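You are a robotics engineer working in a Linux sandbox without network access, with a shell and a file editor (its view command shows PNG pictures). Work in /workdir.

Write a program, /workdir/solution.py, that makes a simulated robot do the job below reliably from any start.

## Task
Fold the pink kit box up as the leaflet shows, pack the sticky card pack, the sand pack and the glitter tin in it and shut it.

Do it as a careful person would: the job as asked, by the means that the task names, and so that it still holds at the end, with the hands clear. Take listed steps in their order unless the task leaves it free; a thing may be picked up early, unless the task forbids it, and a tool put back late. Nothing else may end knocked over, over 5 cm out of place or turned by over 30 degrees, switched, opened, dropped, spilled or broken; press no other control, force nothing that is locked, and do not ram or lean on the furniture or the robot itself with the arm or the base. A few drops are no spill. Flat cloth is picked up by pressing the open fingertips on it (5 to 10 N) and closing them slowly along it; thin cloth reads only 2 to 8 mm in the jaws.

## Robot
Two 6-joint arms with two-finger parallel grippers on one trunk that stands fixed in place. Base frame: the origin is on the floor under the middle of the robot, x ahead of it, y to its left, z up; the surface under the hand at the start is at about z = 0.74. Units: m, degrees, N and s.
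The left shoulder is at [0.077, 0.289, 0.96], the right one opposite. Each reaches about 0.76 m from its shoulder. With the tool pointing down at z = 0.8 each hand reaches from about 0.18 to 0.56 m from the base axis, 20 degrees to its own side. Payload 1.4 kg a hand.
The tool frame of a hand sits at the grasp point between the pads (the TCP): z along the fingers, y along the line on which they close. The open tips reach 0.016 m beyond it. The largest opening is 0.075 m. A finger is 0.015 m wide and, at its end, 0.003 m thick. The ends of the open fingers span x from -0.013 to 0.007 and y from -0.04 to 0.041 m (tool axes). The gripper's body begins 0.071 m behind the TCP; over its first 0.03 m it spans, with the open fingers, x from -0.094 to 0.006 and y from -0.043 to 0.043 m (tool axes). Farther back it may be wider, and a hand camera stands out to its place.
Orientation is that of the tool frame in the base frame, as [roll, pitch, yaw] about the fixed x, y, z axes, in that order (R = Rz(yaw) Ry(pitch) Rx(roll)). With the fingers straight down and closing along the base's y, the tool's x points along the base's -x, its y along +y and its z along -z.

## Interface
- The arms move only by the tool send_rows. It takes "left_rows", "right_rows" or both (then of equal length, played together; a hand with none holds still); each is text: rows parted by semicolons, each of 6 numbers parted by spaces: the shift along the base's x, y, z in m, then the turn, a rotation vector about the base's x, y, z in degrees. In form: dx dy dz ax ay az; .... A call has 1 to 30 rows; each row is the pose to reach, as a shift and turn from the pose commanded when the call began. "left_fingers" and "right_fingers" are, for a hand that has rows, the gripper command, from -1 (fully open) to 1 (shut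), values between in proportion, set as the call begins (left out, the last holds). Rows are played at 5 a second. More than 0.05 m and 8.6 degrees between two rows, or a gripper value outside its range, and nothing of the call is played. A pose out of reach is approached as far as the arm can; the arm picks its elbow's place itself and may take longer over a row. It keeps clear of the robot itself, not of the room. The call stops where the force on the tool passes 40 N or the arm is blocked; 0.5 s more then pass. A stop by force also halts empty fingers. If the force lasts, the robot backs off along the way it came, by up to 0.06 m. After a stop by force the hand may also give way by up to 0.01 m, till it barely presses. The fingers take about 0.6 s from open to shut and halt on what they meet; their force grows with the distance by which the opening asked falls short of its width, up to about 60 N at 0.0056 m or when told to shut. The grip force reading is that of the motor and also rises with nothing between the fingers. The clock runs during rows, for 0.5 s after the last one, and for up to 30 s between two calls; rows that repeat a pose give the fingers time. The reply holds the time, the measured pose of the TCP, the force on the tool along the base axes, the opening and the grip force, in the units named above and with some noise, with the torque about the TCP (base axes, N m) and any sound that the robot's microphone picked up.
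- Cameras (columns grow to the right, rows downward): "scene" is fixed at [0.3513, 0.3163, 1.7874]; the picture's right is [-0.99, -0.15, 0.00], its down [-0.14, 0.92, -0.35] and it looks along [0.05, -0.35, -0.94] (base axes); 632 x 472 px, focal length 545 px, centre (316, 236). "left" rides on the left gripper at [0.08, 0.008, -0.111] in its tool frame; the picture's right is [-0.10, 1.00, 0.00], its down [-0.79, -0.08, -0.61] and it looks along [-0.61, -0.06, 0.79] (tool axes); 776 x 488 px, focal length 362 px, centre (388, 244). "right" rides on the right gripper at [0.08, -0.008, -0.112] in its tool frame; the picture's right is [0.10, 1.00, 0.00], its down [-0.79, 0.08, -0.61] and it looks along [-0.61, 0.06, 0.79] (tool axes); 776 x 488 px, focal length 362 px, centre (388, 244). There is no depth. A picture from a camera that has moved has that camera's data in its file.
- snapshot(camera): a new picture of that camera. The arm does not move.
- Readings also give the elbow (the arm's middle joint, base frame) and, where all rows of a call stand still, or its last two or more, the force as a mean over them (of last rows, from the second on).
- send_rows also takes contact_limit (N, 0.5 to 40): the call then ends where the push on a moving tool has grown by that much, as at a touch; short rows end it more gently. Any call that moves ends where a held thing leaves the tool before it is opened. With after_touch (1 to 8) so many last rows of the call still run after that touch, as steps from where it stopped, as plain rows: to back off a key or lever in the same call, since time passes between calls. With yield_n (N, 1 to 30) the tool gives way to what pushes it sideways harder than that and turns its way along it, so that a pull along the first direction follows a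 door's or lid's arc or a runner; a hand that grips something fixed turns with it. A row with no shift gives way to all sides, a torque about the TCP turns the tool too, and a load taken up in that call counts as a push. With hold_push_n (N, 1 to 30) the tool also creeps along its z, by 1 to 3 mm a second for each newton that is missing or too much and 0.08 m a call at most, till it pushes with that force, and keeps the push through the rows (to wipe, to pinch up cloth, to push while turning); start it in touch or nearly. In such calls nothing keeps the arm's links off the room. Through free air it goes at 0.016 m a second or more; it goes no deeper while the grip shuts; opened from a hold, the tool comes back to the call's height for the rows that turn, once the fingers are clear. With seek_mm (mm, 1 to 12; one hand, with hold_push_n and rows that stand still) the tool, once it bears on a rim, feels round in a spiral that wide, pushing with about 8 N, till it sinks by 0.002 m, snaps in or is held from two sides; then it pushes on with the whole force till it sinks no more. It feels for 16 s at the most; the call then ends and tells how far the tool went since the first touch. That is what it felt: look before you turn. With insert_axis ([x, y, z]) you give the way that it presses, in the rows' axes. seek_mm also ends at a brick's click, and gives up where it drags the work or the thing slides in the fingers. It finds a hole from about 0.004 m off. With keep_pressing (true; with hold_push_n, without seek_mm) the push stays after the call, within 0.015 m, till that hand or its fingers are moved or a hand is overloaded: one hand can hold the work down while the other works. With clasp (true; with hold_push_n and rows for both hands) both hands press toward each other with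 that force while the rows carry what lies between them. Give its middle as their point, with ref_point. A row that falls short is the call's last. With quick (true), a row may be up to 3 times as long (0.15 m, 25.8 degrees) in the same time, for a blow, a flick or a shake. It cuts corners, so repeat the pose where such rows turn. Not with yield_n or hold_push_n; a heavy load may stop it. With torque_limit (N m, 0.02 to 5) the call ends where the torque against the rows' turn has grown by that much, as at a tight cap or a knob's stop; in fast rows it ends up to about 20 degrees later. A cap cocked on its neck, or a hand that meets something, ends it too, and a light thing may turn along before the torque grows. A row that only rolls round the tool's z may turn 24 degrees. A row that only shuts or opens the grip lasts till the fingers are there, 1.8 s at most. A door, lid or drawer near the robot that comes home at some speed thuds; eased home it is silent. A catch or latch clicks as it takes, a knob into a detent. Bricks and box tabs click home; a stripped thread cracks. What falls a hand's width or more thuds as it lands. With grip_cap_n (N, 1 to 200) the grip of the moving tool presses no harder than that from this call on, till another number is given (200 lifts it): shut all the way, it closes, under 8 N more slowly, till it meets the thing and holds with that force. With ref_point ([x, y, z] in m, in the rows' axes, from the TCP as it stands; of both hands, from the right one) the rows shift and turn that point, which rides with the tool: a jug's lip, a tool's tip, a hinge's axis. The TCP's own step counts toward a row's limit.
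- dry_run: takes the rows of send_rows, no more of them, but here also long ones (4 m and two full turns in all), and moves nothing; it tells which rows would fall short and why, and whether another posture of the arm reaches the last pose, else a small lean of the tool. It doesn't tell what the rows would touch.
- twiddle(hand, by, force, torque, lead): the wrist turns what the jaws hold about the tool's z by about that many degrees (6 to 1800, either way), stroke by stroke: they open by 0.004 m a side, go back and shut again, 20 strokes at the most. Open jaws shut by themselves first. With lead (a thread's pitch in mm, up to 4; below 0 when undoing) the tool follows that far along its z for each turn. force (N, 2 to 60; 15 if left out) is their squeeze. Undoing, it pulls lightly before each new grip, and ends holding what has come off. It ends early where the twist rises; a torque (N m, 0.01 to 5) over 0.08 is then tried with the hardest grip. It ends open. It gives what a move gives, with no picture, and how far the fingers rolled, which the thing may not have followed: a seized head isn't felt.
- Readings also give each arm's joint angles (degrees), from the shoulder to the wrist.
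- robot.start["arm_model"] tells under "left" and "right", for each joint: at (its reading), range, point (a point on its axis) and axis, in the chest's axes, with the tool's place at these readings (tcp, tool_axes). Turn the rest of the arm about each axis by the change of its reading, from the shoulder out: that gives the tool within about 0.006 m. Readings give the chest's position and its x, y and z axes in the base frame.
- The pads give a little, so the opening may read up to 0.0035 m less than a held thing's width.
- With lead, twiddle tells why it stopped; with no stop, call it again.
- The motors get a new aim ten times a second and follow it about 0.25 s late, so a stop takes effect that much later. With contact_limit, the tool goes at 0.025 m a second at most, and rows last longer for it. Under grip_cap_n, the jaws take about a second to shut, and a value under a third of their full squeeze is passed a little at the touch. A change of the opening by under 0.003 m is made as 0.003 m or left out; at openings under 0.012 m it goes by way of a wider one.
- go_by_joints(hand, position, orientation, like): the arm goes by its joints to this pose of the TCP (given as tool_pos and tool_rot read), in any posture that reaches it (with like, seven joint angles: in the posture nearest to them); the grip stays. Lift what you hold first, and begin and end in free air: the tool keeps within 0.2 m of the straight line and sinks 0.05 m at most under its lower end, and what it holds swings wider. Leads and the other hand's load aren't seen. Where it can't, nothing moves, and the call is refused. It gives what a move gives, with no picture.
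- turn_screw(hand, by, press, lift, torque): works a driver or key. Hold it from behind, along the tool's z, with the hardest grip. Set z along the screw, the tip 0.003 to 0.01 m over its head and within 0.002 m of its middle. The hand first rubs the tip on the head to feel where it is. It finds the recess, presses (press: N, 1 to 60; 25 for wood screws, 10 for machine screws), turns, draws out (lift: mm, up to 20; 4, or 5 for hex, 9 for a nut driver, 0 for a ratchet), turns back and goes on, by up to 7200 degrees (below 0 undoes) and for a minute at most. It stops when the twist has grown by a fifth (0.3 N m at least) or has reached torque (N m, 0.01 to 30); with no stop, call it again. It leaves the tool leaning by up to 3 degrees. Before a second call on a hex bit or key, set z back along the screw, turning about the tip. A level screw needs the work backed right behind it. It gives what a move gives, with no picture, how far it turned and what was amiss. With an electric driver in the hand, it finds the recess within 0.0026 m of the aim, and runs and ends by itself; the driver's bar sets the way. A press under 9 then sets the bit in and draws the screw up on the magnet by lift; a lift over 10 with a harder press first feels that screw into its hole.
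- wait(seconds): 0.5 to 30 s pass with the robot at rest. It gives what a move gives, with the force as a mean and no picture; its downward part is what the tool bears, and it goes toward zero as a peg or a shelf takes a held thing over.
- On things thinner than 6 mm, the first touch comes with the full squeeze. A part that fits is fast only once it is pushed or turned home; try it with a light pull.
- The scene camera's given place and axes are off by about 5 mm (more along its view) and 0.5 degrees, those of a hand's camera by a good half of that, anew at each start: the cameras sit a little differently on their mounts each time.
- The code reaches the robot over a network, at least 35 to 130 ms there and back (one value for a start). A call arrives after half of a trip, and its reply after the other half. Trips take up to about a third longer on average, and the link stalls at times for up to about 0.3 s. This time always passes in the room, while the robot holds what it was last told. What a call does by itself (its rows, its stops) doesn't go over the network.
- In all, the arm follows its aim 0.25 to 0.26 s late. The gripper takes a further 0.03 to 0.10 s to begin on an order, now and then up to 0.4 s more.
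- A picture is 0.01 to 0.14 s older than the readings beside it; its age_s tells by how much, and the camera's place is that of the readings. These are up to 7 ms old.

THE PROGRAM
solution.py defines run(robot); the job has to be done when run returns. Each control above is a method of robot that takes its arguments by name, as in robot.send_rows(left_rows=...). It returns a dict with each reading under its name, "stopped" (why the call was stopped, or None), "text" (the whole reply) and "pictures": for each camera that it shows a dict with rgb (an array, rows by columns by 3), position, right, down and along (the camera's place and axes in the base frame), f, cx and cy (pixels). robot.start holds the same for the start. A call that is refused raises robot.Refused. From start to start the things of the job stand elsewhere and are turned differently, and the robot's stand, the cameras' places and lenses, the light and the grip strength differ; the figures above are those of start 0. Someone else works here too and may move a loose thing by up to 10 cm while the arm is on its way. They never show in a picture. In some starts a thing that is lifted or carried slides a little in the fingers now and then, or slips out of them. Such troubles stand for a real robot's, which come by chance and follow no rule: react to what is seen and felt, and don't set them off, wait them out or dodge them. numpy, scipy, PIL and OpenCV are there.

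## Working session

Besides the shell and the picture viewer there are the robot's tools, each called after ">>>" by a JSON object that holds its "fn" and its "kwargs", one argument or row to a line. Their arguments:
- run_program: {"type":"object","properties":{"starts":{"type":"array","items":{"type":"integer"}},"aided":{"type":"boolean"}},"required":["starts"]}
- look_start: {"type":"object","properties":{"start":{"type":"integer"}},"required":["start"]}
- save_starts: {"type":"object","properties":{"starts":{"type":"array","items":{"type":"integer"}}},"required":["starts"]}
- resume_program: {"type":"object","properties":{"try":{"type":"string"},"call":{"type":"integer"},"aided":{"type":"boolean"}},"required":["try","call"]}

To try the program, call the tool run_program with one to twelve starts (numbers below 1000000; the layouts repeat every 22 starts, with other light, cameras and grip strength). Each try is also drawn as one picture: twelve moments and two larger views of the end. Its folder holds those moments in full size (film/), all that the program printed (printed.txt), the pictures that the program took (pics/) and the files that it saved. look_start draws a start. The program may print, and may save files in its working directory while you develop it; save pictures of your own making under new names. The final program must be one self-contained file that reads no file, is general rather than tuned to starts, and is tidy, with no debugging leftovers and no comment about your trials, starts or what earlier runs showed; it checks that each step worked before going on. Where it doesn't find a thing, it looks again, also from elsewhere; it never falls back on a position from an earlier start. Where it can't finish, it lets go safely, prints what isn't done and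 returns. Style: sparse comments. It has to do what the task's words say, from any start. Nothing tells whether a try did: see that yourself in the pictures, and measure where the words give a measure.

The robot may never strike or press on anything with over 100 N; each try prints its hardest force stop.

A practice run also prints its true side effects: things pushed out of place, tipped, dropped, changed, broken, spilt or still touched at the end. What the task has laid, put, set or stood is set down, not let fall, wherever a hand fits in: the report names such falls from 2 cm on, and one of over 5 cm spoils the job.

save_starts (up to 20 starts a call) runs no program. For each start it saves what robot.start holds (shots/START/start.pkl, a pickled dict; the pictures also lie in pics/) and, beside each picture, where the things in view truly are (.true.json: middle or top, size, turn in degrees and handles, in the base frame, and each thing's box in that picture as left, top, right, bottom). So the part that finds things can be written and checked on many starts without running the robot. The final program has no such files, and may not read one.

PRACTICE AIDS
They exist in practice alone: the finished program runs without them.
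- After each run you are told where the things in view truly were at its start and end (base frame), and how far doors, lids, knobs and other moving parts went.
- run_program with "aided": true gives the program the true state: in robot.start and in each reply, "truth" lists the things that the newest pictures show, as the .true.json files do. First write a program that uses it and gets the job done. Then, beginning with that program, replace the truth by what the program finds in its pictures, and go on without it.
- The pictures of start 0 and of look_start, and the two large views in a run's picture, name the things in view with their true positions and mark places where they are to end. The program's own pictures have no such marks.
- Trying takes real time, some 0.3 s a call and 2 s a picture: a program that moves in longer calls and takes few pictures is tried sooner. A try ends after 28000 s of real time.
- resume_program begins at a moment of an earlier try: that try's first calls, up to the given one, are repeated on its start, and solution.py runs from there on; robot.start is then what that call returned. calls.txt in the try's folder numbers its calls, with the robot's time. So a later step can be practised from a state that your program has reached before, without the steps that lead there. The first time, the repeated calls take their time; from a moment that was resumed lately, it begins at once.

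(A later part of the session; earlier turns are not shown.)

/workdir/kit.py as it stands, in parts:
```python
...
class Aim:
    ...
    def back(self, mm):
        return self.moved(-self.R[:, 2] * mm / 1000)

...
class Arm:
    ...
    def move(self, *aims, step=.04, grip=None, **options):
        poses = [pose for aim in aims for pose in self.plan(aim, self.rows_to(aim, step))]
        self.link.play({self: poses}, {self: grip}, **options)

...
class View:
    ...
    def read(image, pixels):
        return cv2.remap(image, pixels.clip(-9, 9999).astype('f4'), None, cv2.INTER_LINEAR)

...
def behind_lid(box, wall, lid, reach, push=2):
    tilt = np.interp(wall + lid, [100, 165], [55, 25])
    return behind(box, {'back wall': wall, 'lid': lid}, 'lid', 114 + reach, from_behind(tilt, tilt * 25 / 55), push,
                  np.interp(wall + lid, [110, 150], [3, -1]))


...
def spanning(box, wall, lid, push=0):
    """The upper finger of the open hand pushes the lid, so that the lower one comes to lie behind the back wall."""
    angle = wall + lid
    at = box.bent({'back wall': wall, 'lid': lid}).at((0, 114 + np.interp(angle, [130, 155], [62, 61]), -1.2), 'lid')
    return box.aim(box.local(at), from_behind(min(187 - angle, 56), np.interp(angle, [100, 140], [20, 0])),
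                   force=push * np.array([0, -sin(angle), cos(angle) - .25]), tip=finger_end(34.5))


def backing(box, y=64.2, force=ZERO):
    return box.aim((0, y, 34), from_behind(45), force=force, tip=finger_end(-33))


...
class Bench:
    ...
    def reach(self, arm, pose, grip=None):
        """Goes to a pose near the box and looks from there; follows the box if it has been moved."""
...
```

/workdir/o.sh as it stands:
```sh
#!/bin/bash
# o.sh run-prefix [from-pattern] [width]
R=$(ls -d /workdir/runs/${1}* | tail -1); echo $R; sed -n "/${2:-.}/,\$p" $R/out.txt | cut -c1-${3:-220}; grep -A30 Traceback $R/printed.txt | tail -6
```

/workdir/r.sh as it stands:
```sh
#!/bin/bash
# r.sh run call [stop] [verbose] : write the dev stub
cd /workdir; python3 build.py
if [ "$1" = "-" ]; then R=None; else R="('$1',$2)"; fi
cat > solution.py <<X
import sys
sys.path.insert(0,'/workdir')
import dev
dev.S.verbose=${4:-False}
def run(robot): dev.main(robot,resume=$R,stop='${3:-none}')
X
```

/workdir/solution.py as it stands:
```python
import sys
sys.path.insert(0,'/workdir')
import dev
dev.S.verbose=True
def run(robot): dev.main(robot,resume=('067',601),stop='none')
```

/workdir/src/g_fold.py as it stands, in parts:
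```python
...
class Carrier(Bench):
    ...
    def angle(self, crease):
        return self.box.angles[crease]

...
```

```bash
cd /workdir && cat src/g_fold.py
```

```text
# How the front wall may stand after a try: locked, sprung back from that, or only raised.
FRONT_WALLS = [dict(zip(('front wall', 'wall top', 'inner wall'), angles))
               for angles in ((89, 80, 99), (52, 52, 60), (52, 50, 44), (52, 40, 10), (58, 4, 4))]
LOCKED = {**FRONT_WALLS[0], **{name + panel: 89 for name in NAME.values() for panel in ('side', 'front ear')}}
LEANS = [(0, 0), *product((18, 36), (0, -45, 45, -90, 90))]


def best(options):
    return max(options, key=lambda option: option[0], default=(-np.inf, None))


def ranked(options):
    return sorted(options, key=lambda option: -option[0])


def offset(place, goal):
    """How far a place is from another; up to 1 it is there."""
    return max(np.hypot(place[0] - goal[0], place[1] - goal[1]) / .018, abs(wrap(place[2] - goal[2])) / 5)


@cache
def strain(grip, place, act, angle=88):
    """What an act of a grip costs with the box at a place; more the nearer the arm is to its limits."""
    box = Box.lying(*place, {name + 'side': angle for name in NAME.values()})
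    poses = {'take': lambda: grip.approach(box) + [grip.pose(box, max(angle, 60))], 'carry': lambda: [grip.pose(box).lifted(10)],
             'release': lambda: [grip.pose(box).back(55)], 'fold': lambda: [grip.pose(box, a) for a in (153, 120)]}[act]()
    ease = grip.arm.ease(poses, 30 if act in ('take', 'release') else 5, least=0) - (2 if act == 'fold' else 0)
    return np.inf if ease <= 0 else max(0, 10 - ease) ** 2 / 10


class Carrier(Bench):
    """Takes the box by a wall and turns it to where the hands can work on it."""

    def angle(self, crease):
        return self.box.angles[crease]

    def corners(self):
        return self.box.local(np.vstack(self.box.outlines())) / 1000

    def open_sides(self):
        return tuple(s for s in NAME if self.angle(NAME[s] + 'side') < 68)

    def grips(self):
        if self.angle('inner wall') > 60:
            return [Grip(arm, 0, camera, 25) for arm, camera in product(self.arms, (1, -1))]
        return [Grip(arm, s, camera, lean) for arm, s, camera, lean in product(self.arms, NAME, (1, -1), (10, 27))
                if self.angle(NAME[s] + 'side') > 6]

    def neighbours(self, goal):
        """Places for the box, each with those that it can go on to; from outside the zone it first goes straight in."""
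        corners, start = self.corners(), self.box.lie()
        grid = product(np.arange(.34, .54, .03), np.arange(-.13, .13, .04), range(-180, 180, 15))
        places = {tuple(np.round(zoned(Box.lying(*place), corners).lie(), 2)) for place in grid}
        way = np.array(zoned(self.box, corners).lie()) - start
        entry = [tuple(start + way * t) for t in np.linspace(0, 1, int(norm(way[:2]) / .04 + 1.8))]
        places = np.array([*places, goal, entry[-1]])
        steps = np.hypot(cdist(places[:, :2], places[:, :2]) / .04, wrap(places[:, None, 2] - places[:, 2]) / 15)
        near = {tuple(place): [(tuple(places[k]), row[k]) for k in np.nonzero(row < 1.5)[0]] for place, row in zip(places, steps)}
        return {**near, **{place: [(then, 1)] for place, then in zip(entry, entry[1:])}}

    def strokes(self, goal, held, last):
        """The states by which the box gets to the goal with its sides folded: place, grip and open sides."""
        near, grips, order = self.neighbours(goal), self.grips(), count()
        low = {s: 12 if self.angle(NAME[s] + 'side') <= 30 else 45 for s in NAME}
        queue, seen = [(0, 0, 0, [(self.box.lie(), held, self.open_sides())])], set()
        while queue:
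            _, _, cost, path = heappop(queue)
            place, grip, flat = state = path[-1]
            if state in seen:
                continue
            seen.add(state)
            if not flat and grip == last and (place == goal or len(path) < 3 and offset(place, goal) < .4):
                return path
            if grip is None:
                moves = [((place, each, flat), 30 + strain(each, place, 'take', low[each.s] if each.s in flat else 88))
                         for each in grips]
            else:
                moves = [((other, grip, flat), step * (1 + strain(grip, other, 'carry') / 3)) for other, step in near[place] if step]
                moves.append(((place, None, flat), strain(grip, place, 'release')))
                if grip.s in flat:
                    moves.append(((place, grip, tuple(s for s in flat if s != grip.s)), strain(grip, place, 'fold')))
            for state, step in moves:
                if step < np.inf and state not in seen:
                    ahead = abs(wrap(state[0][2] - goal[2])) / 15 + 30 * sum(s != (state[1] or [0, 0])[1] for s in state[2])
                    heappush(queue, (cost + step + ahead, next(order), cost + step, path + [state]))
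        raise Failed('no hand can bring the box to its place')

    def carry(self, grip, places):
        arm, route = grip.arm, [Box.lying(*place, self.box.angles) for place in places]
        if len(route) > 1:
            lift = 6 if self.angle('back wall') > 20 else 14
            self.box = route[len(route) // 2]
            arm.move(arm.aim.lifted(lift), *[grip.pose(box).lifted(lift) for box in route], step=.025, holding=True)
            self.box = route[-1]
            arm.settle()
            arm.move(grip.pose(self.box))

    def take(self, grip, press=0):
        arm = grip.arm
        self.reach(arm, lambda: grip.approach(self.box)[0], 30)
        _, before, around, shut = grip.approach(self.box)
        arm.move(before, grip=30 if around is shut else 26)
        if around is not shut:
            arm.settle()
        arm.move(around, step=.015)
        if around is shut:
            arm.settle()
        else:
            arm.move(shut, grip=0, step=.005)
        self.pinch(arm, *((1, 5) if grip.s else (5, 12)))
        arm.move(grip.pose(self.box).pressing(press), step=.01)
        if grip.s in self.open_sides():
            self.expect({NAME[grip.s] + 'side': 45})
        if around is not shut:
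            arm.grip(9)
            arm.settle()
            self.pinch(arm)

    def overfold(self, grip):
        grip.arm.move(*[grip.pose(self.box, angle).pressing(3) for angle in np.linspace(88, 151, 8)])
        self.link.wait(3)
        grip.arm.move(*[grip.pose(self.box, angle) for angle in np.linspace(151, 88, 5)])
        self.expect({NAME[grip.s] + 'side': 84, **{NAME[grip.s] + end + 'ear': -9 for end in END.values()}})

    def stroke(self, goal, grip=None, last=None):
        """Does what one grip can do towards the goal; tells whether it still holds the box, as the last grip does."""
        if grip is None:
            grip = self.strokes(goal, None, last)[1][1]
            self.take(grip)
        path = self.strokes(goal, grip, last)
        held = list(takewhile(lambda state: state[1], path))
        for k, (_, states) in enumerate(groupby(held, lambda state: state[2])):
            if k:
                self.overfold(grip)
            self.carry(grip, [state[0] for state in states])
        if len(held) < len(path):
            self.release(grip.arm)
        return len(held) == len(path)

    def bring(self, goal, last=None, slack=1):
        for _ in range(6):
            if not last and offset(self.box.lie(), goal) <= slack or self.stroke(goal, last=last):
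                return
            self.inspect()
        raise Failed('the box doesn\'t get to its place')

    def hold_at(self, goal):
        """The left hand takes the front wall and holds the box down at this place."""
        self.bring(goal, Grip(self.left, 0, 1, 25))
        self.left.move(self.left.aim.pressing(6))


class Folder(Carrier):
    """The folds, in the leaflet's order. Card springs back, so each is bent well past its angle."""

    def lever_plan(self, box):
        """The easiest way for one hand to lift a side's edge while the other holds the opposite side down."""
        options, found = [], (-20, None)
        for arm, s, camera, lean in product(self.arms, NAME, (1, -1), (0, 12, -12, 25)):
            poses = lever_poses(box, s, camera, lean)
            cost = abs(lean) / 6 + 100 * max(0, .3 - poses[0].p[0]) + self.random.uniform(0, .5)
            options.append((min(arm.ease(poses, 75, least=0), 14) - cost, Grip(arm, s, camera, lean), poses))
        for ease, grip, poses in ranked(options)[:5]:
            if ease <= max(found[0], -4):
                break
            holder, bodies = self.other(grip.arm), [grip.arm.posed(pose, 75)[1] for pose in poses[:4]]
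            if any(points is None for points in bodies):
                continue
            for y, (tilt, azimuth), roll in product((0, -30, 30), LEANS, (0, -60, 60)):
                at = box.at((-93 * grip.s, y, 1.2))
                aim = Aim(at, leaning(holder.hand, at, tilt, azimuth, roll))
                value = min(holder.ease([aim, aim.lifted(50)], 0, least=0), ease) - abs(y) / 10
                if value > found[0]:
                    points = holder.posed(aim, 0)[1]
                    value = min(value, *(500 * apart(points, each) - 5 for each in bodies))
                    found = best([found, (value, (grip, box.local(at), box.R.T @ aim.R))])
        return found

    def drag(self):
        """Turns the flat blank under a fingertip of each hand till it is easier to lift."""
        corners, (x, y, yaw) = self.corners(), self.box.lie()
        spots = sorted([(0, -30, 1.2), (0, 190, 1.2)], key=lambda spot: -self.box.at(spot)[1])
        options = []
        for spin, goal_y in product((-50, -35, 35, 50), (-.07, 0, .07)):
            boxes = [self.box] + [zoned(Box.lying(x + (.42 - x) * t, y + (goal_y - y) * t, yaw + spin * t), corners)
                                  for t in np.linspace(.1, 1, 10)]
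            eases, leans = zip(*[best((min(arm.ease([Aim(box.at(spot), axes) for box in boxes[::2]], 0, least=0), 12) - tilt / 12, axes)
                                      for tilt, azimuth in LEANS for axes in [leaning(arm.hand, boxes[5].at(spot), tilt, azimuth, 0)])
                                 for arm, spot in zip(self.arms, spots)])
            gap = min(apart(*[arm.posed(Aim(box.at(spot), axes), 0)[1] for arm, spot, axes in zip(self.arms, spots, leans)])
                      for box in boxes[::2]) if min(eases) > 0 else -1
            options.append((min(self.lever_plan(boxes[-1])[0], *eases, 500 * gap - 5) - abs(spin) / 30 - 10 * abs(goal_y - y), spin, boxes, leans))
        _, spin, boxes, leans = best(options)
        paths = []
        for arm, spot, axes in zip(self.arms, spots, leans):
            self.reach(arm, lambda: Aim(self.box.at(spot), axes).lifted(60), 0)
            start = self.land(arm, Aim(self.box.at(spot), axes))
            arm.move(start.pressing(9))
            shifts = np.array([box.at(spot) - boxes[0].at(spot) for box in boxes])
            pulls = 5.4 * unit(np.gradient(shifts, axis=0)) - 9 * UP
            paths.append([start.moved(shift, pull) for shift, pull in zip(shifts, pulls)] + [start.moved(shifts[-1])])
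        self.link.together(*self.arms, zip(*paths), .012)
        self.box = boxes[-1]
        self.link.together(*self.arms, [[arm.aim.lifted(60) for arm in self.arms]])

    def lever(self, grip, hold_at, hold_axes):
        """Lifts a side's edge with a fingertip, bends the opposite crease by it, and grips the raised side."""
        arm, holder, s = grip.arm, self.other(grip.arm), grip.s

        def edge(point, tilt=8, force=ZERO):
            return on_edge(self.box, s, grip.camera, grip.lean, point, tilt, force)
        self.reach(holder, lambda: self.box.aim(hold_at, hold_axes).lifted(50), 0)
        held = self.land(holder, self.box.aim(hold_at, hold_axes)).pressing(18)
        holder.move(held)
        self.reach(arm, lambda: edge((128 * s, 0, 60)), 75)
        landed = self.land(arm, edge((128 * s, 0, -1.2)))
        arm.move(landed.lifted(-.3).moved(self.box.R[:, 0] * s * -.015), step=.003)
        touch = np.array([self.box.local(arm.where())[0], 0, self.box.local(landed.p)[2]])
        arm.take_aim(edge(touch, force=-3 * s * X))

        def lifting(angle, push=8):
            along, across = np.array([s * cos(angle), 0, sin(angle)]), np.array([-s * sin(angle), 0, cos(angle)])
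            aim = edge(touch + (along - s * X) * 197.5, np.interp(angle, [12, 26], [8, 4]), across * min(1, angle / 20) - along * push)
            return aim, held.moved(force=held.force - .4 * aim.force * [1, 1, 0])
        self.link.together(arm, holder, [lifting(0)])
        self.link.together(arm, holder, map(lifting, np.r_[.6, 1.2, 2, 3.2, 4.6, np.linspace(7, 26, 9)]))
        self.link.wait(2)
        slid = norm(arm.where() - arm.aim.p) > .01
        self.link.together(arm, holder, [lifting(12), lifting(10, 0), (edge(touch + (20 * s, 0, 35)), held)], step=.015)
        if slid:
            raise Failed('the fingertip slid off the blank\'s edge')
        arm.move(*[edge(swung(s, *at), 40) for at in ((8, 222), (1, 215), (1, 182), (10, 178), (20, 178), (31, 178))], step=.02)
        flat, opposite = self.box, NAME[-s] + 'side'
        arm.move(grip.pose(flat.tipped(opposite, 34), 12), step=.012, grip=0)
        self.link.wait(1.5)
        self.pinch(arm)
        self.box = flat.tipped(opposite, 34)
        holder.move(held.moved(), held.back(60))
        self.rest(holder)
        self.box = flat
        self.expect({opposite: 14, NAME[s] + 'side': 45})
        arm.move(*[grip.pose(flat.tipped(opposite, 34 * (1 - t)), 12 + 76 * t) for t in np.linspace(.2, 1, 5)], step=.02)

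    def fold_sides(self):
        if self.grips():
            return self.stroke(MIDDLE)
        ease, plan = self.lever_plan(self.box)
        if ease < 2:
            self.drag()
            self.inspect()
            plan = self.lever_plan(self.box)[1]
        if plan is None:
            raise Failed('no hand can lift the blank\'s edge')
        self.lever(*plan)
        self.stroke(MIDDLE, plan[0])

    def open_ears(self):
        return [(s, end) for end, s in product((1, -1), NAME) if self.angle(NAME[s] + END[end] + 'ear') < 72]

    def fold_ears(self):
        s, end = self.open_ears()[0]
        arm = self.right if end > 0 else self.left
        self.bring(MIDDLE)
        self.take(Grip(self.other(arm), s, -end, 30, -40 if end > 0 else 30), 8)

        def pushing(angle, off=5):
            return on_ear(self.box.bent({NAME[s] + 'side': 88}), s, end, angle, off)
        self.reach(arm, lambda: pushing(-11, 14).lifted(45), 0)
        arm.move(pushing(-11, 14), *map(pushing, np.linspace(-11, 159 + 2 * end, 18)))
        self.expect({NAME[s] + END[end] + 'ear': 90})
        self.link.wait(2.5)
        arm.move(*map(pushing, (135, 115, 95, 75)), pushing(75).lifted(50))
        self.release(self.other(arm))

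    def front_locked(self):
        return self.angle('front wall') > 80 and self.angle('wall top') + self.angle('inner wall') > 150

    def lift_under(self, holder, arm, axes, outside, inside, lift):
        """The holder lifts the box, the other hand's shut fingers go under its end, and the box is set down on them."""
        held = holder.aim
        self.reach(arm, lambda: self.box.aim((0, outside, 70), axes), 0)
        holder.move(held.lifted(lift), step=.02, holding=True)
        arm.move(self.box.aim((0, outside, 8), axes))
        arm.settle()
        arm.move(self.box.aim((0, inside, 8), axes))
        holder.move(held.moved(), held, step=.01)

    def raise_front(self):
        """Stands the front wall up, with the left hand behind it; gives how far the inner wall is rolled over."""
        arm, holder = self.left, self.right
        raised, rolled = self.angle('front wall'), self.angle('wall top') + self.angle('inner wall')
        if rolled > 60:
            self.reach(arm, lambda: backing_front(self.box, 35).back(45), 62)
            arm.move(backing_front(self.box, 35), backing_front(self.box, 0).moved(force=self.box.R[:, 1] * 5), step=.012)
            self.expect({'front wall': 86})
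            return 105
        if raised < 25:
            self.lift_under(holder, arm, from_front(57), -195, -150, 40)
        else:
            self.reach(arm, lambda: behind_front(self.box, raised - 15).back(40), 0)
        arm.move(*[behind_front(self.box, angle) for angle in range(15, 91, 15) if angle > raised - 25], step=.02)
        self.expect({'front wall': 86, 'wall top': 6, 'inner wall': 6})
        self.look(arm, holder, moved=3)
        return 0

    def fold_front(self):
        self.bring(MIDDLE)
        self.take(Grip(self.right, 1, 1, 30, 30), 8)
        self.roll_in(self.raise_front())

    def roll_in(self, start):
        """The fingers slide down as they close, so that the tabs drop into their slots."""
        arm = self.left
        self.expect(*FRONT_WALLS)
        for angle in range(start, 166, 15):
            aim, gap = rolling(self.box, angle)
            arm.move(aim, grip=gap, step=.006)
        for gap, push in ((14, 6), (11, 9), (8, 12), (16, 12)):
            arm.move(*[rolling(self.box, 180)[0].pressing(push)] * 3, grip=gap, step=.006)
        self.release(arm, 30, 50)
        self.release(self.right)
        self.note_lock()

    def note_lock(self):
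        if self.tabs_home():
            self.fast = set(LOCKED)
            self.box = self.box.bent(LOCKED)
            self.otherwise.clear()

    def press_tabs(self):
        arm = self.left

        def on_top():
            return self.box.aim((0, -65.5, 47), frame(-UP, X))
        self.bring(MIDDLE, slack=3)
        self.reach(arm, lambda: on_top().lifted(35), 0)
        landed = self.land(arm, on_top())
        for push in (12, 19, 25, 30, 34):
            if not self.tabs_home():
                arm.move(*[landed.pressing(push)] * 3)
        arm.move(landed, landed.lifted(40))
        self.note_lock()

    def tabs_home(self):
        return self.link.sounds.count('click') >= 2

    def raise_back(self):
        arm = self.right
        self.hold_at(MIDDLE)
        self.lift_under(self.left, arm, from_behind(55, 25), 300, 255, 35)
        arm.move(*[behind_lid(self.box, *angles, 143, 1.6) for angles in (
            (12, 8), (30, 13), (45, 14), (60, 15), (75, 16), (90, 18), (70, 10))],
                 behind_lid(self.box, 45, 2, 143, 0), behind_lid(self.box, 28, 0, 143, 0), step=.025)
        self.expect({'back wall': 36, 'lid': 2})
        arm.move(arm.aim.back(50))
        self.release(self.left, 30, 50)

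    def bend(self, pose, start, peak, rest):
        """The right hand takes a panel of the lid, bends it over and lets it come back."""
        arm = self.right
        self.reach(arm, lambda: pose(start).back(50), 32)
        arm.move(pose(start).back(35))
        arm.move(pose(start), step=.02)
        arm.settle()
        self.pinch(arm)
        arm.move(*map(pose, np.linspace(start, peak, 12)[1:]))
        self.link.wait(2.5)
        arm.move(*map(pose, np.linspace(peak, rest, 5)))
        self.release(arm, 24, 45)

    def open_wings(self):
        return [s for s in NAME if self.angle(NAME[s] + 'lid wing') < 81]

    def fold_wings(self):
        s = self.open_wings()[0]
        wing = NAME[s] + 'lid wing'
        self.hold_at(WING_PLACE[s])
        self.bend(lambda angle: on_wing(self.box, s, angle), max(20, self.angle(wing)), 156, 88)
        self.expect({wing: 87})
        self.release(self.left, 30, 50)

    def fold_flap(self):
        self.hold_at(MIDDLE)
        self.bend(lambda angle: on_flap(self.box, np.interp(angle, [0, 90], [self.angle('back wall'), 20]), angle),
                  self.angle('lid flap'), 122, 70)
        self.expect({'lid flap': 69, 'back wall': 28})
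        self.release(self.left, 30, 50)

    def shut(self):
        arm, backer = self.left, self.right
        self.bring(MIDDLE)
        self.reach(arm, lambda: on_rim(self.box, 40), 10)
        arm.move(self.land(arm, on_rim(self.box)).moved(force=self.box.R @ [0, 5, -20]))
        held = arm.aim
        self.reach(backer, lambda: spanning(self.box, self.angle('back wall') - 10, 0).back(50), 66)
        box = self.box
        backer.move(spanning(box, self.angle('back wall') - 10, 0))
        backer.move(*[spanning(box, *angles, 4) for angles in ((45, 4), (60, 8), (75, 12), (90, 16), (90, 32), (90, 45))], step=.012)
        backer.move(backing(box, force=[0, -2, -4]), step=.008)
        self.expect({'back wall': 90, 'lid': 45})
        arm.move(held.moved(), on_rim(box, 10), on_rim(box, 14, -105), step=.015)
        above = tucking(box, 90, 135, 22, -9)
        arm.move(above.moved(box.R @ [0, -.07, .02]), grip=42)
        self.look(arm, moved=5)
        box, backed = self.box, backer.aim
        above = tucking(box, 90, 135, 22, -9)
        arm.move(above.lifted(20))
        arm.move(above, tucking(box, 89, 157, 20), step=.01)
        arm.settle()
        for angle, beyond, push in ((157, 8, 2), (157, 2, 4), (157, -4, 5), (162, -5, 5), (167, -5, 5), (168, 14, 0)):
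            aim = tucking(box, 88, angle, beyond, push=push)
            self.link.together(arm, backer, [(aim if push else aim.pressing(3), backed.moved(force=box.R[:, 1] * -max(push, 1)))], .006)
        self.expect({'back wall': 89, 'lid': 88, 'lid flap': 92, 'wall top': 89, 'inner wall': 90})

        def pressing(up, push):
            return box.aim((0, -32, 46.2 + up), from_front(10), force=-UP * push, tip=finger_end(-22.5))
        arm.move(pressing(14, 3), pressing(0, 8), pressing(0, 12), step=.005)
        self.link.wait(2)
        backer.move(backing(box, 84), backing(box, 84).back(50))
        arm.move(pressing(0, 0), pressing(50, 0), step=.015)

    def is_shut(self):
        return self.angle('back wall') > 83 and self.angle('back wall') + self.angle('lid') > 175
```

```bash
cd /workdir && cat src/h_pack.py src/e_sight.py
```

```text
# Where the items wait while the box is folded, and their places in it: x and y in mm, and their turn.
WAITING = [(.3, .39), (.41, .38), (.33, .5), (.44, .49), (.34, -.45), (.45, -.46), (.33, -.56)]
SLOTS = {SAND: (40, 6, 90), CARDS: (-25, -16, 0), TIN: (-26, 38, 0)}


def holding(place, spin, lean, tilt=0):
    """The fingers round an item that lies at x, y, its yaw and its floor."""
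    x, y, yaw, floor = place
    return Aim([x, y, floor + .0045 + .003 * abs(sin(lean)) + .028 * abs(sin(tilt))],
               rot_z(yaw + spin) @ rot_x(tilt) @ rot_y(lean) @ frame(-UP, X))


def item_balls(name, place):
    """Balls of the item's height that fill it."""
    length, width, height = ITEMS[name][0]
    reach = np.subtract([length, width], height) / (2.8 if name == TIN else 2)
    points = np.array(list(product(np.linspace(-1, 1, 6) * reach[0], np.linspace(-1, 1, 4) * reach[1], [height / 2])))
    return points @ rot_z(place[2]).T / 1000 + [*place[:2], place[3]]


class Job(Folder):
    """Moves the items, and takes the steps in their order."""

    def spot(self, name, view, centre, reach):
        """Looks for an item on the table and in the box."""
        for floor in (TABLE, TABLE + CARD / 1000):
            found = search_item(view, name, np.array(centre), reach, floor)
            if found:
                inside = np.all(abs(self.box.local(np.r_[found[:2], floor])[:2]) < (76, 69))
                self.items[name] = (*found, TABLE + inside * CARD / 1000)
                return True
        return False

    def peer(self, at, arms):
        """A hand's picture of a place on the table."""
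        target, options = np.r_[at[:2], TABLE], []
        for arm, distance, tilt, azimuth, roll in product(arms, (.24, .3), (0, 15, 30), (0, -60, 60), (0, -50, 50)):
            aim = watching(arm.hand, target, distance, leaning(arm.hand, target, tilt, azimuth, roll))
            ease = arm.ease([aim], 75, self.other(arm).body(), 0)
            if ease > 0:
                room_left = np.min(self.box.distance(arm.posed(aim, 75)[1]) - RADII)
                options.append((min(ease, 12, 400 * room_left) - tilt / 8 - 30 * distance - abs(roll) / 40, arm, aim))
        if not options:
            raise Failed('no hand can look there')
        _, arm, aim = best(options)
        self.go(arm, aim, 75)
        arm.settle()
        return self.sight.view(arm)

    def nearest(self, at):
        return self.left if at[1] > -.05 else self.right

    def locate(self, name):
        """Finds an item, from close by if it was seen before, else from all sides; ends with a close look."""
        for _ in range(2):
            if name in self.items:
                at = self.items.pop(name)
                if self.spot(name, self.peer(at, [self.nearest(at)]), at[:2], .12) and norm(np.subtract(self.items[name], at)[:2]) < .06:
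                    return
            if name not in self.items:
                self.search(name)
        if name not in self.items:
            raise Failed('the %s isn\'t seen' % name)

    def search(self, name):
        for arm in self.arms:
            self.go(arm, self.aside(arm))
        if self.spot(name, self.sight.view(), (.44, 0), (.26, .56)):
            return
        for at in product((.35, .52), (.3, 0, -.3, .48, -.5)):
            with suppress(Failed):
                view = self.peer(at, [self.nearest(at)])
                self.go(view.arm, self.aside(view.arm))
                if self.spot(name, view, at, .16):
                    return

    def clearance(self, name, points, radii):
        """How far these balls keep from the box and the other items."""
        gaps = [np.min(cdist(points, item_balls(other, place)) - radii[:, None]) - .009
                for other, place in self.items.items() if other != name]
        return min(gaps + [np.min(self.box.distance(points) - radii) if self.angle('left side') > 30 else 1])

    def item_route(self, name, arm, grasp, goal):
        """Places that carry the item to its goal as low as it can go, with their merit."""
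        start, found = np.array(self.items[name]), (-np.inf, None)
        vias = [(start + goal)[:2] / 2] + [self.box.at((x, y, 0))[:2] for x, y in product((145, -145), (30, 120))]
        for via, pace in product(vias, (1, .4, 2.5)):
            legs = np.cumsum([0, norm(via - start[:2]), norm(goal[:2] - via)])
            merit, route = -15 * legs[2], []
            for t in np.linspace(0, 1, int(legs[2] / .025 + abs(goal[2] - start[2]) / 20) + 3):
                place = np.array([*(np.interp(t * legs[2], legs, each) for each in zip(start, via, goal)),
                                  start[2] + (goal[2] - start[2]) * t ** pace, TABLE])
                for lift in (.03, .062, .1, .14, .18, None):
                    if lift is None or merit - 100 * lift < found[0]:
                        break
                    aim = holding(place + [0, 0, 0, lift], *grasp)
                    if arm.ease([aim], ITEMS[name][0][1], least=0) > 0 and self.clearance(
                            name, np.vstack([arm.posed(aim, ITEMS[name][0][1])[1], item_balls(name, place + [0, 0, 0, lift])]),
                            np.r_[RADII, [.009] * 24]) > .009:
                        route.append(place + [0, 0, 0, lift])
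                        break
                if not route or norm(route[-1][:3] - place[:3]) > 0:
                    break
            else:
                route = np.array(route)
                route[:, 3] = np.max([np.r_[route[1:, 3], 0], route[:, 3], np.r_[0, route[:-1, 3]]], 0)
                found = best([found, (merit - 100 * (route[:, 3].max() - TABLE), route)])
        return found

    def transfer_plan(self, name, goals):
        """The best hand, grasp and route that take the item to one of the goals."""
        place, width = self.items[name], ITEMS[name][0][1]
        options = []
        for arm, spin, lean, tilt in product(
                self.arms, range(0, 360, 30 if name == TIN else 180), (0, 12, 24, 36, -12), (0, 10, -10)):
            pick = holding(place, spin, lean, tilt)
            ease = min(arm.ease([pick, pick.lifted(35)], width + 18, least=0), 12)
            if ease <= 0:
                continue
            ease = min(ease, 8 + 1000 * self.clearance(name, arm.posed(pick, width + 14)[1], RADII))
            for merit, (x, y, yaw, floor) in goals:
                for change in np.arange(-270, 271, 30) if yaw is None else (yaw - place[2]) % 180 + np.array([-360, -180, 0, 180]):
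                    goal = np.array([x, y, place[2] + change, floor])
                    put = holding(goal, spin, lean)
                    value = merit - abs(lean) / 8 - abs(tilt) / 2 - abs(change) / 50
                    if abs(change) <= 270 and (end := arm.ease([put, put.lifted(60)], width, least=0)) > 0:
                        end = min(end, 8 + 1000 * self.clearance(name, arm.posed(put, width + 7)[1], RADII))
                        options.append((value + min(ease, end), arm, (spin, lean), tilt, goal))
        for _, arm, grasp, tilt, goal in ranked(options)[:12]:
            route = self.item_route(name, arm, grasp, goal)[1]
            if route is not None:
                return arm, grasp, tilt, goal, route
        return None

    def transfer(self, name, goals):
        plan = self.transfer_plan(name, goals)
        if plan is None:
            raise Failed('no hand can take the %s there' % name)
        arm, grasp, tilt, goal, route = plan
        width, place = ITEMS[name][0][1], self.items[name]
        self.rest(self.other(arm))
        self.go(arm, holding(route[0], *grasp, tilt).lifted(15), min(75, width + 24))
        arm.settle()
        if self.spot(name, self.sight.view(arm), place[:2], .12):
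            seen = np.array(self.items[name])
            seen[2] = place[2] + (name != TIN) * wrap(2 * (seen[2] - place[2])) / 2
            if norm((seen - place)[:2]) > .02 or abs(seen[2] - place[2]) > 12:
                raise Failed('the %s has been moved' % name)
            place = seen
        pick = holding(place, *grasp, tilt)
        arm.move(pick.lifted(26), grip=min(75, width + 18))
        arm.settle()
        arm.move(pick, step=.012)
        arm.grip(0, grip_cap_n=14)
        self.pinch(arm, width - 6, width + 5)
        try:
            arm.move(pick.lifted(15), *[holding(each, *grasp) for each in route], step=.03, holding=True)
        finally:
            self.items[name] = (*arm.where()[:2], goal[2], goal[3])
        put = holding(goal, *grasp)
        arm.settle()
        arm.move(put.lifted(8), step=.015, holding=True)
        arm.settle()
        arm.move(put.lifted(-1), step=.004)
        arm.grip(width + 7, grip_cap_n=200)
        arm.move(put.lifted(60))
        self.items[name] = tuple(goal)

    def in_the_way(self):
        return [name for name in ITEMS if name not in self.items
                or ZONE[0, 1] - .06 < self.items[name][1] < ZONE[1, 1] + .06]

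    def clear_table(self):
        name = self.in_the_way()[0]
        self.locate(name)
        if name in self.in_the_way():
            others = [place[:2] for other, place in self.items.items() if other != name]
            self.transfer(name, [(-15 * norm(np.subtract(at, self.items[name][:2])), (*at, None, TABLE)) for at in WAITING
                                 if at[1] * self.items[name][1] > -.02 and all(norm(np.subtract(at, each)) > .105 for each in others)])

    def unpacked(self):
        def packed(name):
            corners = self.box.local(footprint(name, *self.items[name][:3]))[:, :2]
            return np.all(corners > (-69, -52)) and np.all(corners < (69, 66))
        return [name for name in SLOTS if name not in self.items or not packed(name)]

    def pack(self):
        name = self.unpacked()[0]
        self.bring(MIDDLE)
        self.locate(name)
        x, y, yaw = SLOTS[name]
        self.transfer(name, [(0, (*self.box.at((x, y, 0))[:2], None if name == TIN else self.box.yaw() + yaw, TABLE + CARD / 1000))])
        self.inspect()
        self.locate(name)

    def steps(self):
        """Each step: what it does, what is left of it, and how many tries it has."""
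        return [
            ('put the items out of the way', self.clear_table, self.in_the_way, 9),
            ('fold the sides', self.fold_sides, self.open_sides, 9),
            ('fold the ears', self.fold_ears, self.open_ears, 9),
            ('roll the front wall in', self.fold_front, lambda: not self.front_locked(), 4),
            ('press its tabs home', self.press_tabs, lambda: not self.tabs_home(), 2),
            ('raise the back wall', self.raise_back, lambda: self.angle('back wall') < 20, 3),
            ('fold the wings', self.fold_wings, self.open_wings, 6),
            ('fold the flap', self.fold_flap, lambda: self.angle('lid flap') < 55, 3),
            ('pack the items', self.pack, self.unpacked, 9),
            ('shut the lid', self.shut, lambda: not self.is_shut(), 3)]

    def attempt(self, step):
        try:
            step()
        except Failed:
            self.let_go()
        with suppress(Failed):
            self.inspect()

    def work(self):
        """Gives the steps that aren't done."""
        steps = self.steps()
        for k, (_, step, left, tries) in enumerate(steps):
            for _ in range(tries):
                if left():
                    self.attempt(step)
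            if left():
                return [name for name, *_ in steps[k:]]
        return []


def run(robot):
    job = Job(robot)
    left = [name for name, *_ in job.steps()]
    try:
        job.survey()
        left = job.work()
    except (Failed, robot.Refused) as trouble:
        print('Stopped:', trouble)
        with suppress(robot.Refused):
            job.let_go()
    print('Not done: ' + ', '.join(left) if left else 'The box is folded, packed and shut.')


FIXED = np.full(6 + len(CREASES), .001)


def share(box, views):
    shown, matched = agreement(box, views)
    return matched.sum() / max(shown.sum(), 25)


def merit(box, views):
    shown, matched = agreement(box, views)
    return np.sum(matched - .6 * shown)


def doubtful(box, views, creases, least):
    """Whether the views bear out less than this part of what hangs on the creases."""
    panels = MOVES[:, [CREASES.index(crease) for crease in creases]].any(1)
    shown, matched = [each[panels].sum() for each in agreement(box, views)]
    return shown >= 8 and matched < least * shown


class Sight:
    """Takes the pictures, and learns from views of the flat blank how the arms and the cameras truly stand."""

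    def __init__(self, link, arms):
        self.link, self.arms, self.balance = link, arms, {}
        scene = link.robot.start['pictures']['scene']
        self.scene = np.array(scene['position']), np.transpose([scene[axis] for axis in ('right', 'down', 'along')])
        # Both arms' errors, the scene camera's shift and turn, and the blank's pose.
        self.state = np.r_[ERROR_MEAN, ERROR_MEAN, np.zeros(9)]
        self.spread = np.diag(np.r_[ERROR_SD, ERROR_SD, 4, 4, 7, .4, .4, .4, 1, 1, 1] ** 2)

    def error(self, arm, state):
        return state[26 * self.arms.index(arm):][:26]

    def camera(self, arm, q, state):
        if arm is None:
            return self.scene[0] + state[52:55] / 1000, turn(state[55:58]) @ self.scene[1]
        return camera_pose(arm.hand, q, self.error(arm, state))

    def blank(self, state):
        return Box.lying(*state[58:60] / 1000, state[60])

    def view(self, arm=None):
        name, q = (arm.hand, arm.flexed()) if arm else ('scene', None)
        view = View(self.link.robot.snapshot(camera=name)['pictures'][name], *self.camera(arm, q, self.state),
                    np.vstack([each.body() for each in self.arms]), np.tile(RADII, 2), self.balance.get(name))
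        self.balance[name], view.arm, view.q = view.balance, arm, q
        return view

    def slopes(self, residual, state):
        miss = residual(state)
        return miss, np.transpose([(miss - residual(state + step)) * 100 for step in np.eye(len(state)) / 100])

    def update(self, residual, noise):
        state = self.state
        for _ in range(3):
            miss, J = self.slopes(residual, state)
            miss = miss + J @ (state - self.state)
            weight = np.linalg.inv(J @ self.spread @ J.T + noise)
            gain = self.spread @ J.T @ weight
            state = self.state + gain @ miss
        if miss @ weight @ miss > 60:
            return False
        self.state, self.spread = state, self.spread - gain @ J @ self.spread
        for arm in self.arms:
            arm.error = self.error(arm, state)
            arm.aim = Aim(*true_pose(arm.hand, arm.wanted, arm.error), point=ZERO)
        return True

    def place_blank(self, box):
        self.state[58:] = *box.centre[:2] * 1000, box.yaw()
        self.spread[58:], self.spread[:, 58:] = 0, 0
        self.spread[58:, 58:] = np.diag([900, 900, 50])

    def learn(self, view):
        """Learns from where a view shows the blank; tells whether it did show it about there."""
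        blank = self.blank(self.state)

        def residual(state):
            now, (position, axes) = self.blank(state), self.camera(view.arm, view.q, state)
            return np.r_[(now.at(blank.local(view.position)) - position) * 1000,
                         turn_of(now.R @ blank.R.T @ view.axes @ axes.T)]
        view.position, view.axes = view.given = self.camera(view.arm, view.q, self.state)
        J = self.slopes(residual, self.state)[1]
        sd = np.sqrt(np.diag(J @ self.spread @ J.T)).clip(max=[12] * 3 + [3] * 3) + np.repeat([4, .8], 3)
        if view.arm and sd[3:].max() > 2.2:
            seen = search_box(view, blank, .06, blank.yaw() + np.arange(-12, 13, 3))
            view.given = blank.at(seen.local(view.position)), blank.R @ seen.R.T @ view.axes
        information = fit_box(blank, [view], FIXED, [sd], 10)[2][-6:, -6:]
        noise = np.linalg.inv(information + np.diag((3 * sd) ** -2)) + np.diag(np.repeat([.4, .1], 3) ** 2)
        return share(blank, [view]) > .6 and self.update(residual, noise)

    def learn_mount(self, arm, views):
        """Learns from the open fingers' tips how the camera sits on the hand."""
        def tips(state):
            at, axes = camera_mount(arm.hand, self.error(arm, state))
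            points = (np.array([[.0048, -.0399, .0149], [.0048, .0399, .0149]]) - at) @ axes
            return points[:, :2] / points[:, 2:] * views[0].f + views[0].middle
        seen = finger_tips(views, tips(self.state))
        self.update(lambda state: (seen - tips(state)).ravel(), np.eye(4) * .7)

    @staticmethod
    def find(guess, views, otherwise, fast, moved):
        """The box as the views show it, or None. Creases that aren't fast may stand in one of the other ways."""
        def fit(box, changed, moved):
            sd = [.01 if crease in fast else 10 if crease in changed else 1.5 for crease in CREASES]
            shakes = [np.repeat([.7, .12] if view.arm else [1.5, .06], 3) for view in views]
            return fit_box(box, views, np.r_[moved, moved, .3, .4, .4, moved / 2, sd], shakes)[0]

        def better(*boxes):
            return max(boxes, key=lambda each: merit(each, views))
        changed = set().union(*otherwise)
        box = fit(guess, changed, moved)
        if share(box, views) < .6 and not all(view.arm for view in views):
            for view in views:
                view.position, view.axes = view.given
            found = [fit(search_box(view, guess, .16, guess.yaw() + np.arange(-60, 61, 5)), changed, 6) for view in views]
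            box = fit(better(box, *found), changed, 2)
        for angles in otherwise:
            if doubtful(box, views, angles, .8):
                box = better(box, fit(box.bent(angles), angles, 2))
        for crease in CREASES:
            if crease not in fast and doubtful(box, views, [crease], .45):
                other = fit(search_crease(box, views, crease, range(-15, 131, 3)), [crease], 2)
                box = other if merit(other, views) > merit(box, views) + 5 else box
        return box.level() if share(box, views) > .55 else None
```

```bash
cd /workdir && sed -n 240,340p old/steps.py; ./o.sh 069
```

```text
def flatten(b,box,W,H,peak=170):
    bw=box.angles['back wall'];H.move(lifted(over(box,bw,86,off=20),50),grip=0);H.move(over(box,bw,86,off=20),over(box,bw,86,off=6));H.settle();st(b,box,H,'before')
    for seg in ([(bw,88,1),(bw/2,92,4),(0,98,8)],[(0,115,10),(0,130,10)],[(0,150,10),(0,peak,10)]):
        against(b,H,W,[over(box,*v) for v in seg],step=.008);st(b,box,H,seg[-1])
    wait(b,2);st(b,box,H,'flat')
    against(b,H,W,[over(box,*v) for v in ((0,150,6),(0,125,4),(8,105,1),(bw,95,0,15))],step=.012);H.move(back(H.aim,40));st(b,box,H,'off')
def rim(box,z=0,f=ZERO,y=-65,t=45,g=10):
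    return box.aim((0,y,47+z),frame([0,sin(t),-cos(t)],X),force=f,tip=np.array([.001,-g/2000,.016]))
def span(box,bw,lid,f=5,fwd=0,down=0,d=None,G=66):
    """front finger on the lid, rear finger behind the back wall"""
    psi=bw+lid;e=180-psi;t=min(e+7,56);R=rot_z(-20*np.interp(psi,[100,140],[1,0]))@frame([0,-sin(t),-cos(t)],X)
    d=np.interp(e,[0,25,50],[64.5,61,62]) if d is None else d
    p=box.local(box.bent({'back wall':bw,'lid':lid}).at((0,114+d,-1.2),'lid'))
    a=box.aim(p,R,force=f*np.array([0,-sin(psi),cos(psi)])-UP*down-Y*fwd,tip=np.array([.001,G/2000+.0015,.016]))
    a.torque=box.R@np.cross(R@np.array([0,-G/1000,0]),-Y*fwd);return a
def tuck(box,bw,lid,a,r=24,f=0,off=0,t=55):
    bx=box.bent({'back wall':bw,'lid':lid,'lid flap':a});p=box.local(bx.at((0,242+r,-1.2-off),'lid flap'))
    return box.aim(p,frame([0,sin(t),-cos(t)],X),force=f*unit([0,1,-.12]),tip=np.array([.001,0,.016]))
def both(b,A,B,pairs,step=.006):
    ra=[];rb=[]
    for a,c in pairs:
        n=max(len(A.aim.towards(a,step)),len(B.aim.towards(c,step)))
        for arm,end,rows in ((A,a,ra),(B,c,rb)):
            s=arm.aim;p=s.tcp()+s.R@end.point;v=turn_of(end.R@s.R.T)
            for t in np.arange(1,n+1)/n: rows+=arm.plan([Aim(p+(end.p-p)*t,turn(v*t)@s.R,s.force+(end.force-s.force)*t,end.point,s.torque+(end.torque-s.torque)*t)],1)[-1:]
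    return b.play({A:ra,B:rb})
def again_up(b,box,W,H):
    bw0=box.angles['back wall'];P=lambda *v,f=2:on_lid(box,*v,d=112,f=f)
    H.move(lifted(H.aim,40));H.move(lifted(back(P(bw0-14,0,f=0),60),90),grip=0);H.move(back(P(bw0-14,0,f=0),60),P(bw0-14,0,f=0))
    H.move(*[P(*v) for v in ((bw0+10,8),(60,12),(80,14),(91,22))]);wait(b,3);st(b,box,H,'up');H.move(P(70,8),P(40,2,f=0));H.move(back(H.aim,40));st(b,box,H,'raised')
def shut(b,box,W,H,a0=67):
    bw0=box.angles['back wall']
    W.go(rim(box,40),grip=10);W.move(rim(box,6));W.settle();W.move(rim(box,-1),step=.003);W.move(rim(box,f=[0,5,-20]));st(b,box,W,'press')
    H.move(back(span(box,bw0-8,0,0),50),grip=66);H.move(span(box,bw0-8,0,0))
    for seg in ([(60,8),(75,12),(90,16)],[(90,32),(90,54)]): H.move(*[span(box,*v,f=4,down=2) for v in seg],step=.012);st(b,box,H,seg[-1])
    W.move(rim(box),rim(box,10),rim(box,14,y=-95),step=.015);st(b,box,W,'free');H.move(span(box,88,65,f=4,down=2),step=.008);H.settle();st(b,box,H,'low')
    W.move(tuck(box,88,65,a0,off=22),grip=0);W.move(tuck(box,88,65,a0,off=4));W.settle();st(b,box,W,'at')
    for l,a,f in ((66,a0+5,8),(67,90,12),(68,108,12),(74,108,12),(80,106,12),(83,104,12)):
        both(b,W,H,[(tuck(box,88,l,a,f=f),span(box,88,l,fwd=f*.8))]);st(b,box,W,(l,a));st(b,box,H,'   H')
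    both(b,W,H,[(tuck(box,88,83,90,off=8),span(box,88,83,f=8))]);W.move(back(W.aim,40));st(b,box,W,'out')
    H.move(span(box,88,92,f=14),step=.004);wait(b,1);st(b,box,H,'down')
    H.move(span(box,88,92,f=0));H.move(H.aim.moved(box.R@Y*.008),grip=75);H.move(lifted(H.aim,60),step=.015);st(b,box,H,'off');wait(b,10);st(b,box,H,'end')
def stop(box,y=0,fwd=0,G=66,t=45):
    return box.aim((0,70.2+y,34),frame([0,-sin(t),-cos(t)],X),force=[0,-fwd,0],tip=np.array([.001,-G/2000,.016]))
def vee(box,psi,u,f=0,bw=86,G=42,rel=33,up=0):
    """lower fingertip u mm beyond the flap's crease, the upper one on the lid"""
    bx=box.bent({'back wall':bw,'lid':psi-bw});n=G*sin(rel)-1.2-up;rel=max(rel,188-psi+(155-psi)*.6);R=frame([0,-sin(rel),cos(rel)],X)
    a=bx.aim((0,242+u,n),R,'lid',tip=np.array([.001,G/2000,.016]));a.force=f*unit(box.at((0,70,40))-a.p);return a
def shut(b,box,W,H,a0=67):
    bw0=box.angles['back wall']
    W.go(rim(box,40),grip=10);W.move(rim(box,6));W.settle();W.move(rim(box,-1),step=.003);W.move(rim(box,f=[0,5,-20]));st(b,box,W,'press')
    H.move(back(span(box,bw0-8,0,0),50),grip=66);H.move(span(box,bw0-8,0,0))
    H.move(*[span(box,*v,f=4,down=1) for v in ((60,8),(75,12),(90,16),(90,32),(90,45))],step=.012);H.move(stop(box,0,2).moved(force=box.R@[0,-2,-4]),step=.008);st(b,box,H,'stop')
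    W.move(rim(box),rim(box,10),rim(box,14,y=-105),step=.015);st(b,box,W,'free')
    W.move(vee(box,135,24,bw=90,up=-9).moved(box.R@Y*-.07+UP*.02),lifted(vee(box,135,22,bw=90,up=-9),20),grip=42);W.move(vee(box,135,22,bw=90,up=-9),vee(box,155,20,bw=89),step=.01);W.settle();st(b,box,W,'vee')
    for psi,u,f in ((155,8,4),(155,-2,12),(156,-14,18),(163,-14,18),(170,-14,18)):
        both(b,W,H,[(vee(box,psi,u,f),stop(box,0,f*.85))]);st(b,box,W,(psi,u));st(b,box,H,'   H')
    both(b,W,H,[(vee(box,171,0,8),stop(box,0,7)),(vee(box,171,14,0),stop(box,0,2))]);st(b,box,W,'out')
    P=lambda z,f:box.aim((0,-32,46.2+z),frame(-UP,X),force=-UP*f,tip=np.array([.001,-.0225,.016]))
    W.move(P(14,3),P(0,10),P(0,16),step=.005);wait(b,1);st(b,box,W,'down')
    H.move(stop(box,12),back(stop(box,12),50));W.move(P(0,0),P(60,0),step=.015);st(b,box,W,'off');wait(b,10);st(b,box,H,'end')
def shut(b,box,W,H,a0=67):
    bw0=box.angles['back wall']
    W.go(rim(box,40),grip=10);W.move(rim(box,6));W.settle();W.move(rim(box,-1),step=.003);W.move(rim(box,f=[0,5,-20]));st(b,box,W,'press')
    H.move(back(span(box,bw0-8,0,0),50),grip=66);H.move(span(box,bw0-8,0,0))
    H.move(*[span(box,*v,f=4,down=1) for v in ((60,8),(75,12),(90,16),(90,32),(90,45))],step=.012);H.move(stop(box,-6,2).moved(force=box.R@[0,-2,-4]),step=.008);st(b,box,H,'stop')
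    W.move(rim(box),rim(box,10),rim(box,14,y=-105),step=.015);st(b,box,W,'free')
    W.move(vee(box,135,24,bw=90,up=-9).moved(box.R@Y*-.07+UP*.02),lifted(vee(box,135,22,bw=90,up=-9),20),grip=42);W.move(vee(box,135,22,bw=90,up=-9),vee(box,157,20,bw=89),step=.01);W.settle();st(b,box,W,'vee')
    for psi,u,f in ((157,8,2),(157,2,4),(157,-4,5),(162,-5,5),(167,-5,5)):
        bx=Box(box.at((0,box.local(np.array(truth(b)['pink kit box']['centre']))[1],0)),box.R)
        a=vee(bx,psi,u,f,bw=88);a.force=a.force-UP*2
        both(b,W,H,[(a,stop(box,-6,f))]);st(b,box,W,(psi,u));st(b,box,H,'   H')
    both(b,W,H,[(vee(bx,168,14,0).moved(force=-UP*3),stop(box,-6,1))]);st(b,box,W,'out')
    P=lambda z,f:bx.aim((0,-32,46.2+z),frame([0,sin(10),-cos(10)],X),force=-UP*f,tip=np.array([.001,-.0225,.016]))
    W.move(P(14,3),P(0,8),P(0,14),step=.005);wait(b,3);st(b,box,W,'down')
    H.move(stop(box,12),back(stop(box,12),50));W.move(P(0,0),P(50,0),step=.015);st(b,box,W,'off');wait(b,10);st(b,box,H,'end')
/workdir/runs/069_start2
#602 
=== #602 shut  t=867 real=1 [418 -18 -180]
#604 look l 0.97 moved[1 2] 0.5 err[-1 4] 1  
#605 land:1248>shut L e[5 -2 -1] F[-2 2 0] g9.9
#608 land:1250>shut L e[1 5 8] F[0 0 -5] g9.6 BOX=[420 -22 741 -180 0] scp=[446 -8 751 1 0] sp=[384 -31 752 90 0] gt=[448 -60 752 -127 0]
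#609 shut:1732 L e[1 2 -5] F[0 0 -15] g10.4
#610 go:1207>reach R e[5 7 13] F[-14 -24 -14] g66.1 q[-21 45 112 25 33 2] miss[-1.7 -1.3  0.1  3.5 -0.9 -0.7] STOP row 26 (right hand): the force on the tool passed its limit at 40 N (the reading
!!! FAILED stopped in row 26 (right hand): the force on the tool passed its limit at 40 N (the readings are from after the stop); the commanded pose is now the measured one shut:1734>reach:1240>go:1207>follow:380>play:42
#611 let_go:1274 L e[0 0 0] F[0 0 0] g9.9
#612 grip:368>let_go L e[0 0 0] F[0 0 0] g31.9
#613 let_go:1276 L e[0 -2 -3] F[0 -1 4] g31.9 bw=24
#614 let_go:1274 R e[0 0 0] F[0 -1 -1] g66.1
#615 grip:368>let_go R e[0 -1 4] F[0 -1 -3] g74.8 bw=26
#616 let_go:1276 R e[1 2 -3] F[-1 -2 0] g75.1
#618 anchor:434>rest
#619 go:1207>rest R e[2 -1 -3] F[2 4 20] g75.1
#620 anchor:434>rest
#623 look slr 0.97 moved[-1 -1] 0.3 err[-1 0] 1  
#624 
=== #624 shut  t=902 real=33 [417 -19 -179]
#626 look l 0.92 moved[2 3] -0.4 err[0 4] 0  
#627 land:1248>shut L e[3 -1 2] F[-2 2 -2] g9.9
#630 land:1250>shut L e[1 2 8] F[-1 3 -5] g9.6
#631 shut:1732 L e[1 0 -4] F[0 3 -18] g10.4
#633 look r 0.70 moved[4 -2] 1.4 err[4 0] 2  
#634 shut:1736 R e[16 35 37] F[-53 -90 -45] g66.1 q[-19 45 113 22 32 5] miss[-6.5 -4.8  0.  12.4 -1.8 -7. ] STOP row 2 (right hand): the force on the tool passed its limit at 48 N (the readings
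!!! FAILED stopped in row 2 (right hand): the force on the tool passed its limit at 48 N (the readings are from after the stop); the commanded pose is now the measured one shut:1736>move:353>play:429
#635 let_go:1274 L e[0 0 0] F[0 0 0] g9.9
#636 grip:368>let_go L e[0 0 0] F[0 0 0] g31.9
#637 let_go:1276 L e[-5 -1 -3] F[2 -1 1] g31.9
#638 let_go:1274 R e[1 1 0] F[-1 -2 -1] g66.1
#639 grip:368>let_go R e[1 -1 4] F[-2 -2 -3] g74.8 bw=29
#640 let_go:1276 R e[1 2 -4] F[-1 -2 1] g74.8
#641 go:1207>rest L e[-1 -1 -5] F[5 -1 21] g31.9
#642 anchor:434>rest
#643 go:1207>rest R e[3 1 -2] F[2 2 22] g74.8
#644 anchor:434>rest
#647 look slr 0.98 moved[-6 1] -0.9 err[-2 0] 1  
#648 
=== #648 shut  t=937 real=69 [418 -21 -179]
halted
END t=937 real=69 calls=648 iw=98 wt=82 rfe=90 fw=89 lfe=90 rs=89 ls=89 rbe=89 bw=29 lbe=90 l=-0 llw=88 lf=68 rlw=88
```

```bash
cd /workdir && python3 - <<'E'
p='src/g_fold.py';s=open(p).read()
old=s[s.index("        self.reach(backer, lambda: spanning("):s.index("        backer.move(backing(box, force")]
new='''
        def under_lid():
            return behind_lid(self.box, max(self.angle('back wall') - 14, 8), 0, 112, 0)
        self.reach(backer, lambda: under_lid().back(50), 0)
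        box = self.box
        backer.move(under_lid(), *[behind_lid(box, *angles, 112) for angles in ((35, 6), (50, 10), (62, 12))], step=.025)
        backer.move(*[spanning(box, *angles, 4) for angles in ((60, 8), (75, 12), (90, 16), (90, 32), (90, 45))], step=.012, grip=66)
'''
s=s.replace(old,new);open(p,'w').write(s)
E
./r.sh 067 601 none True
```

```text
(no output)
```

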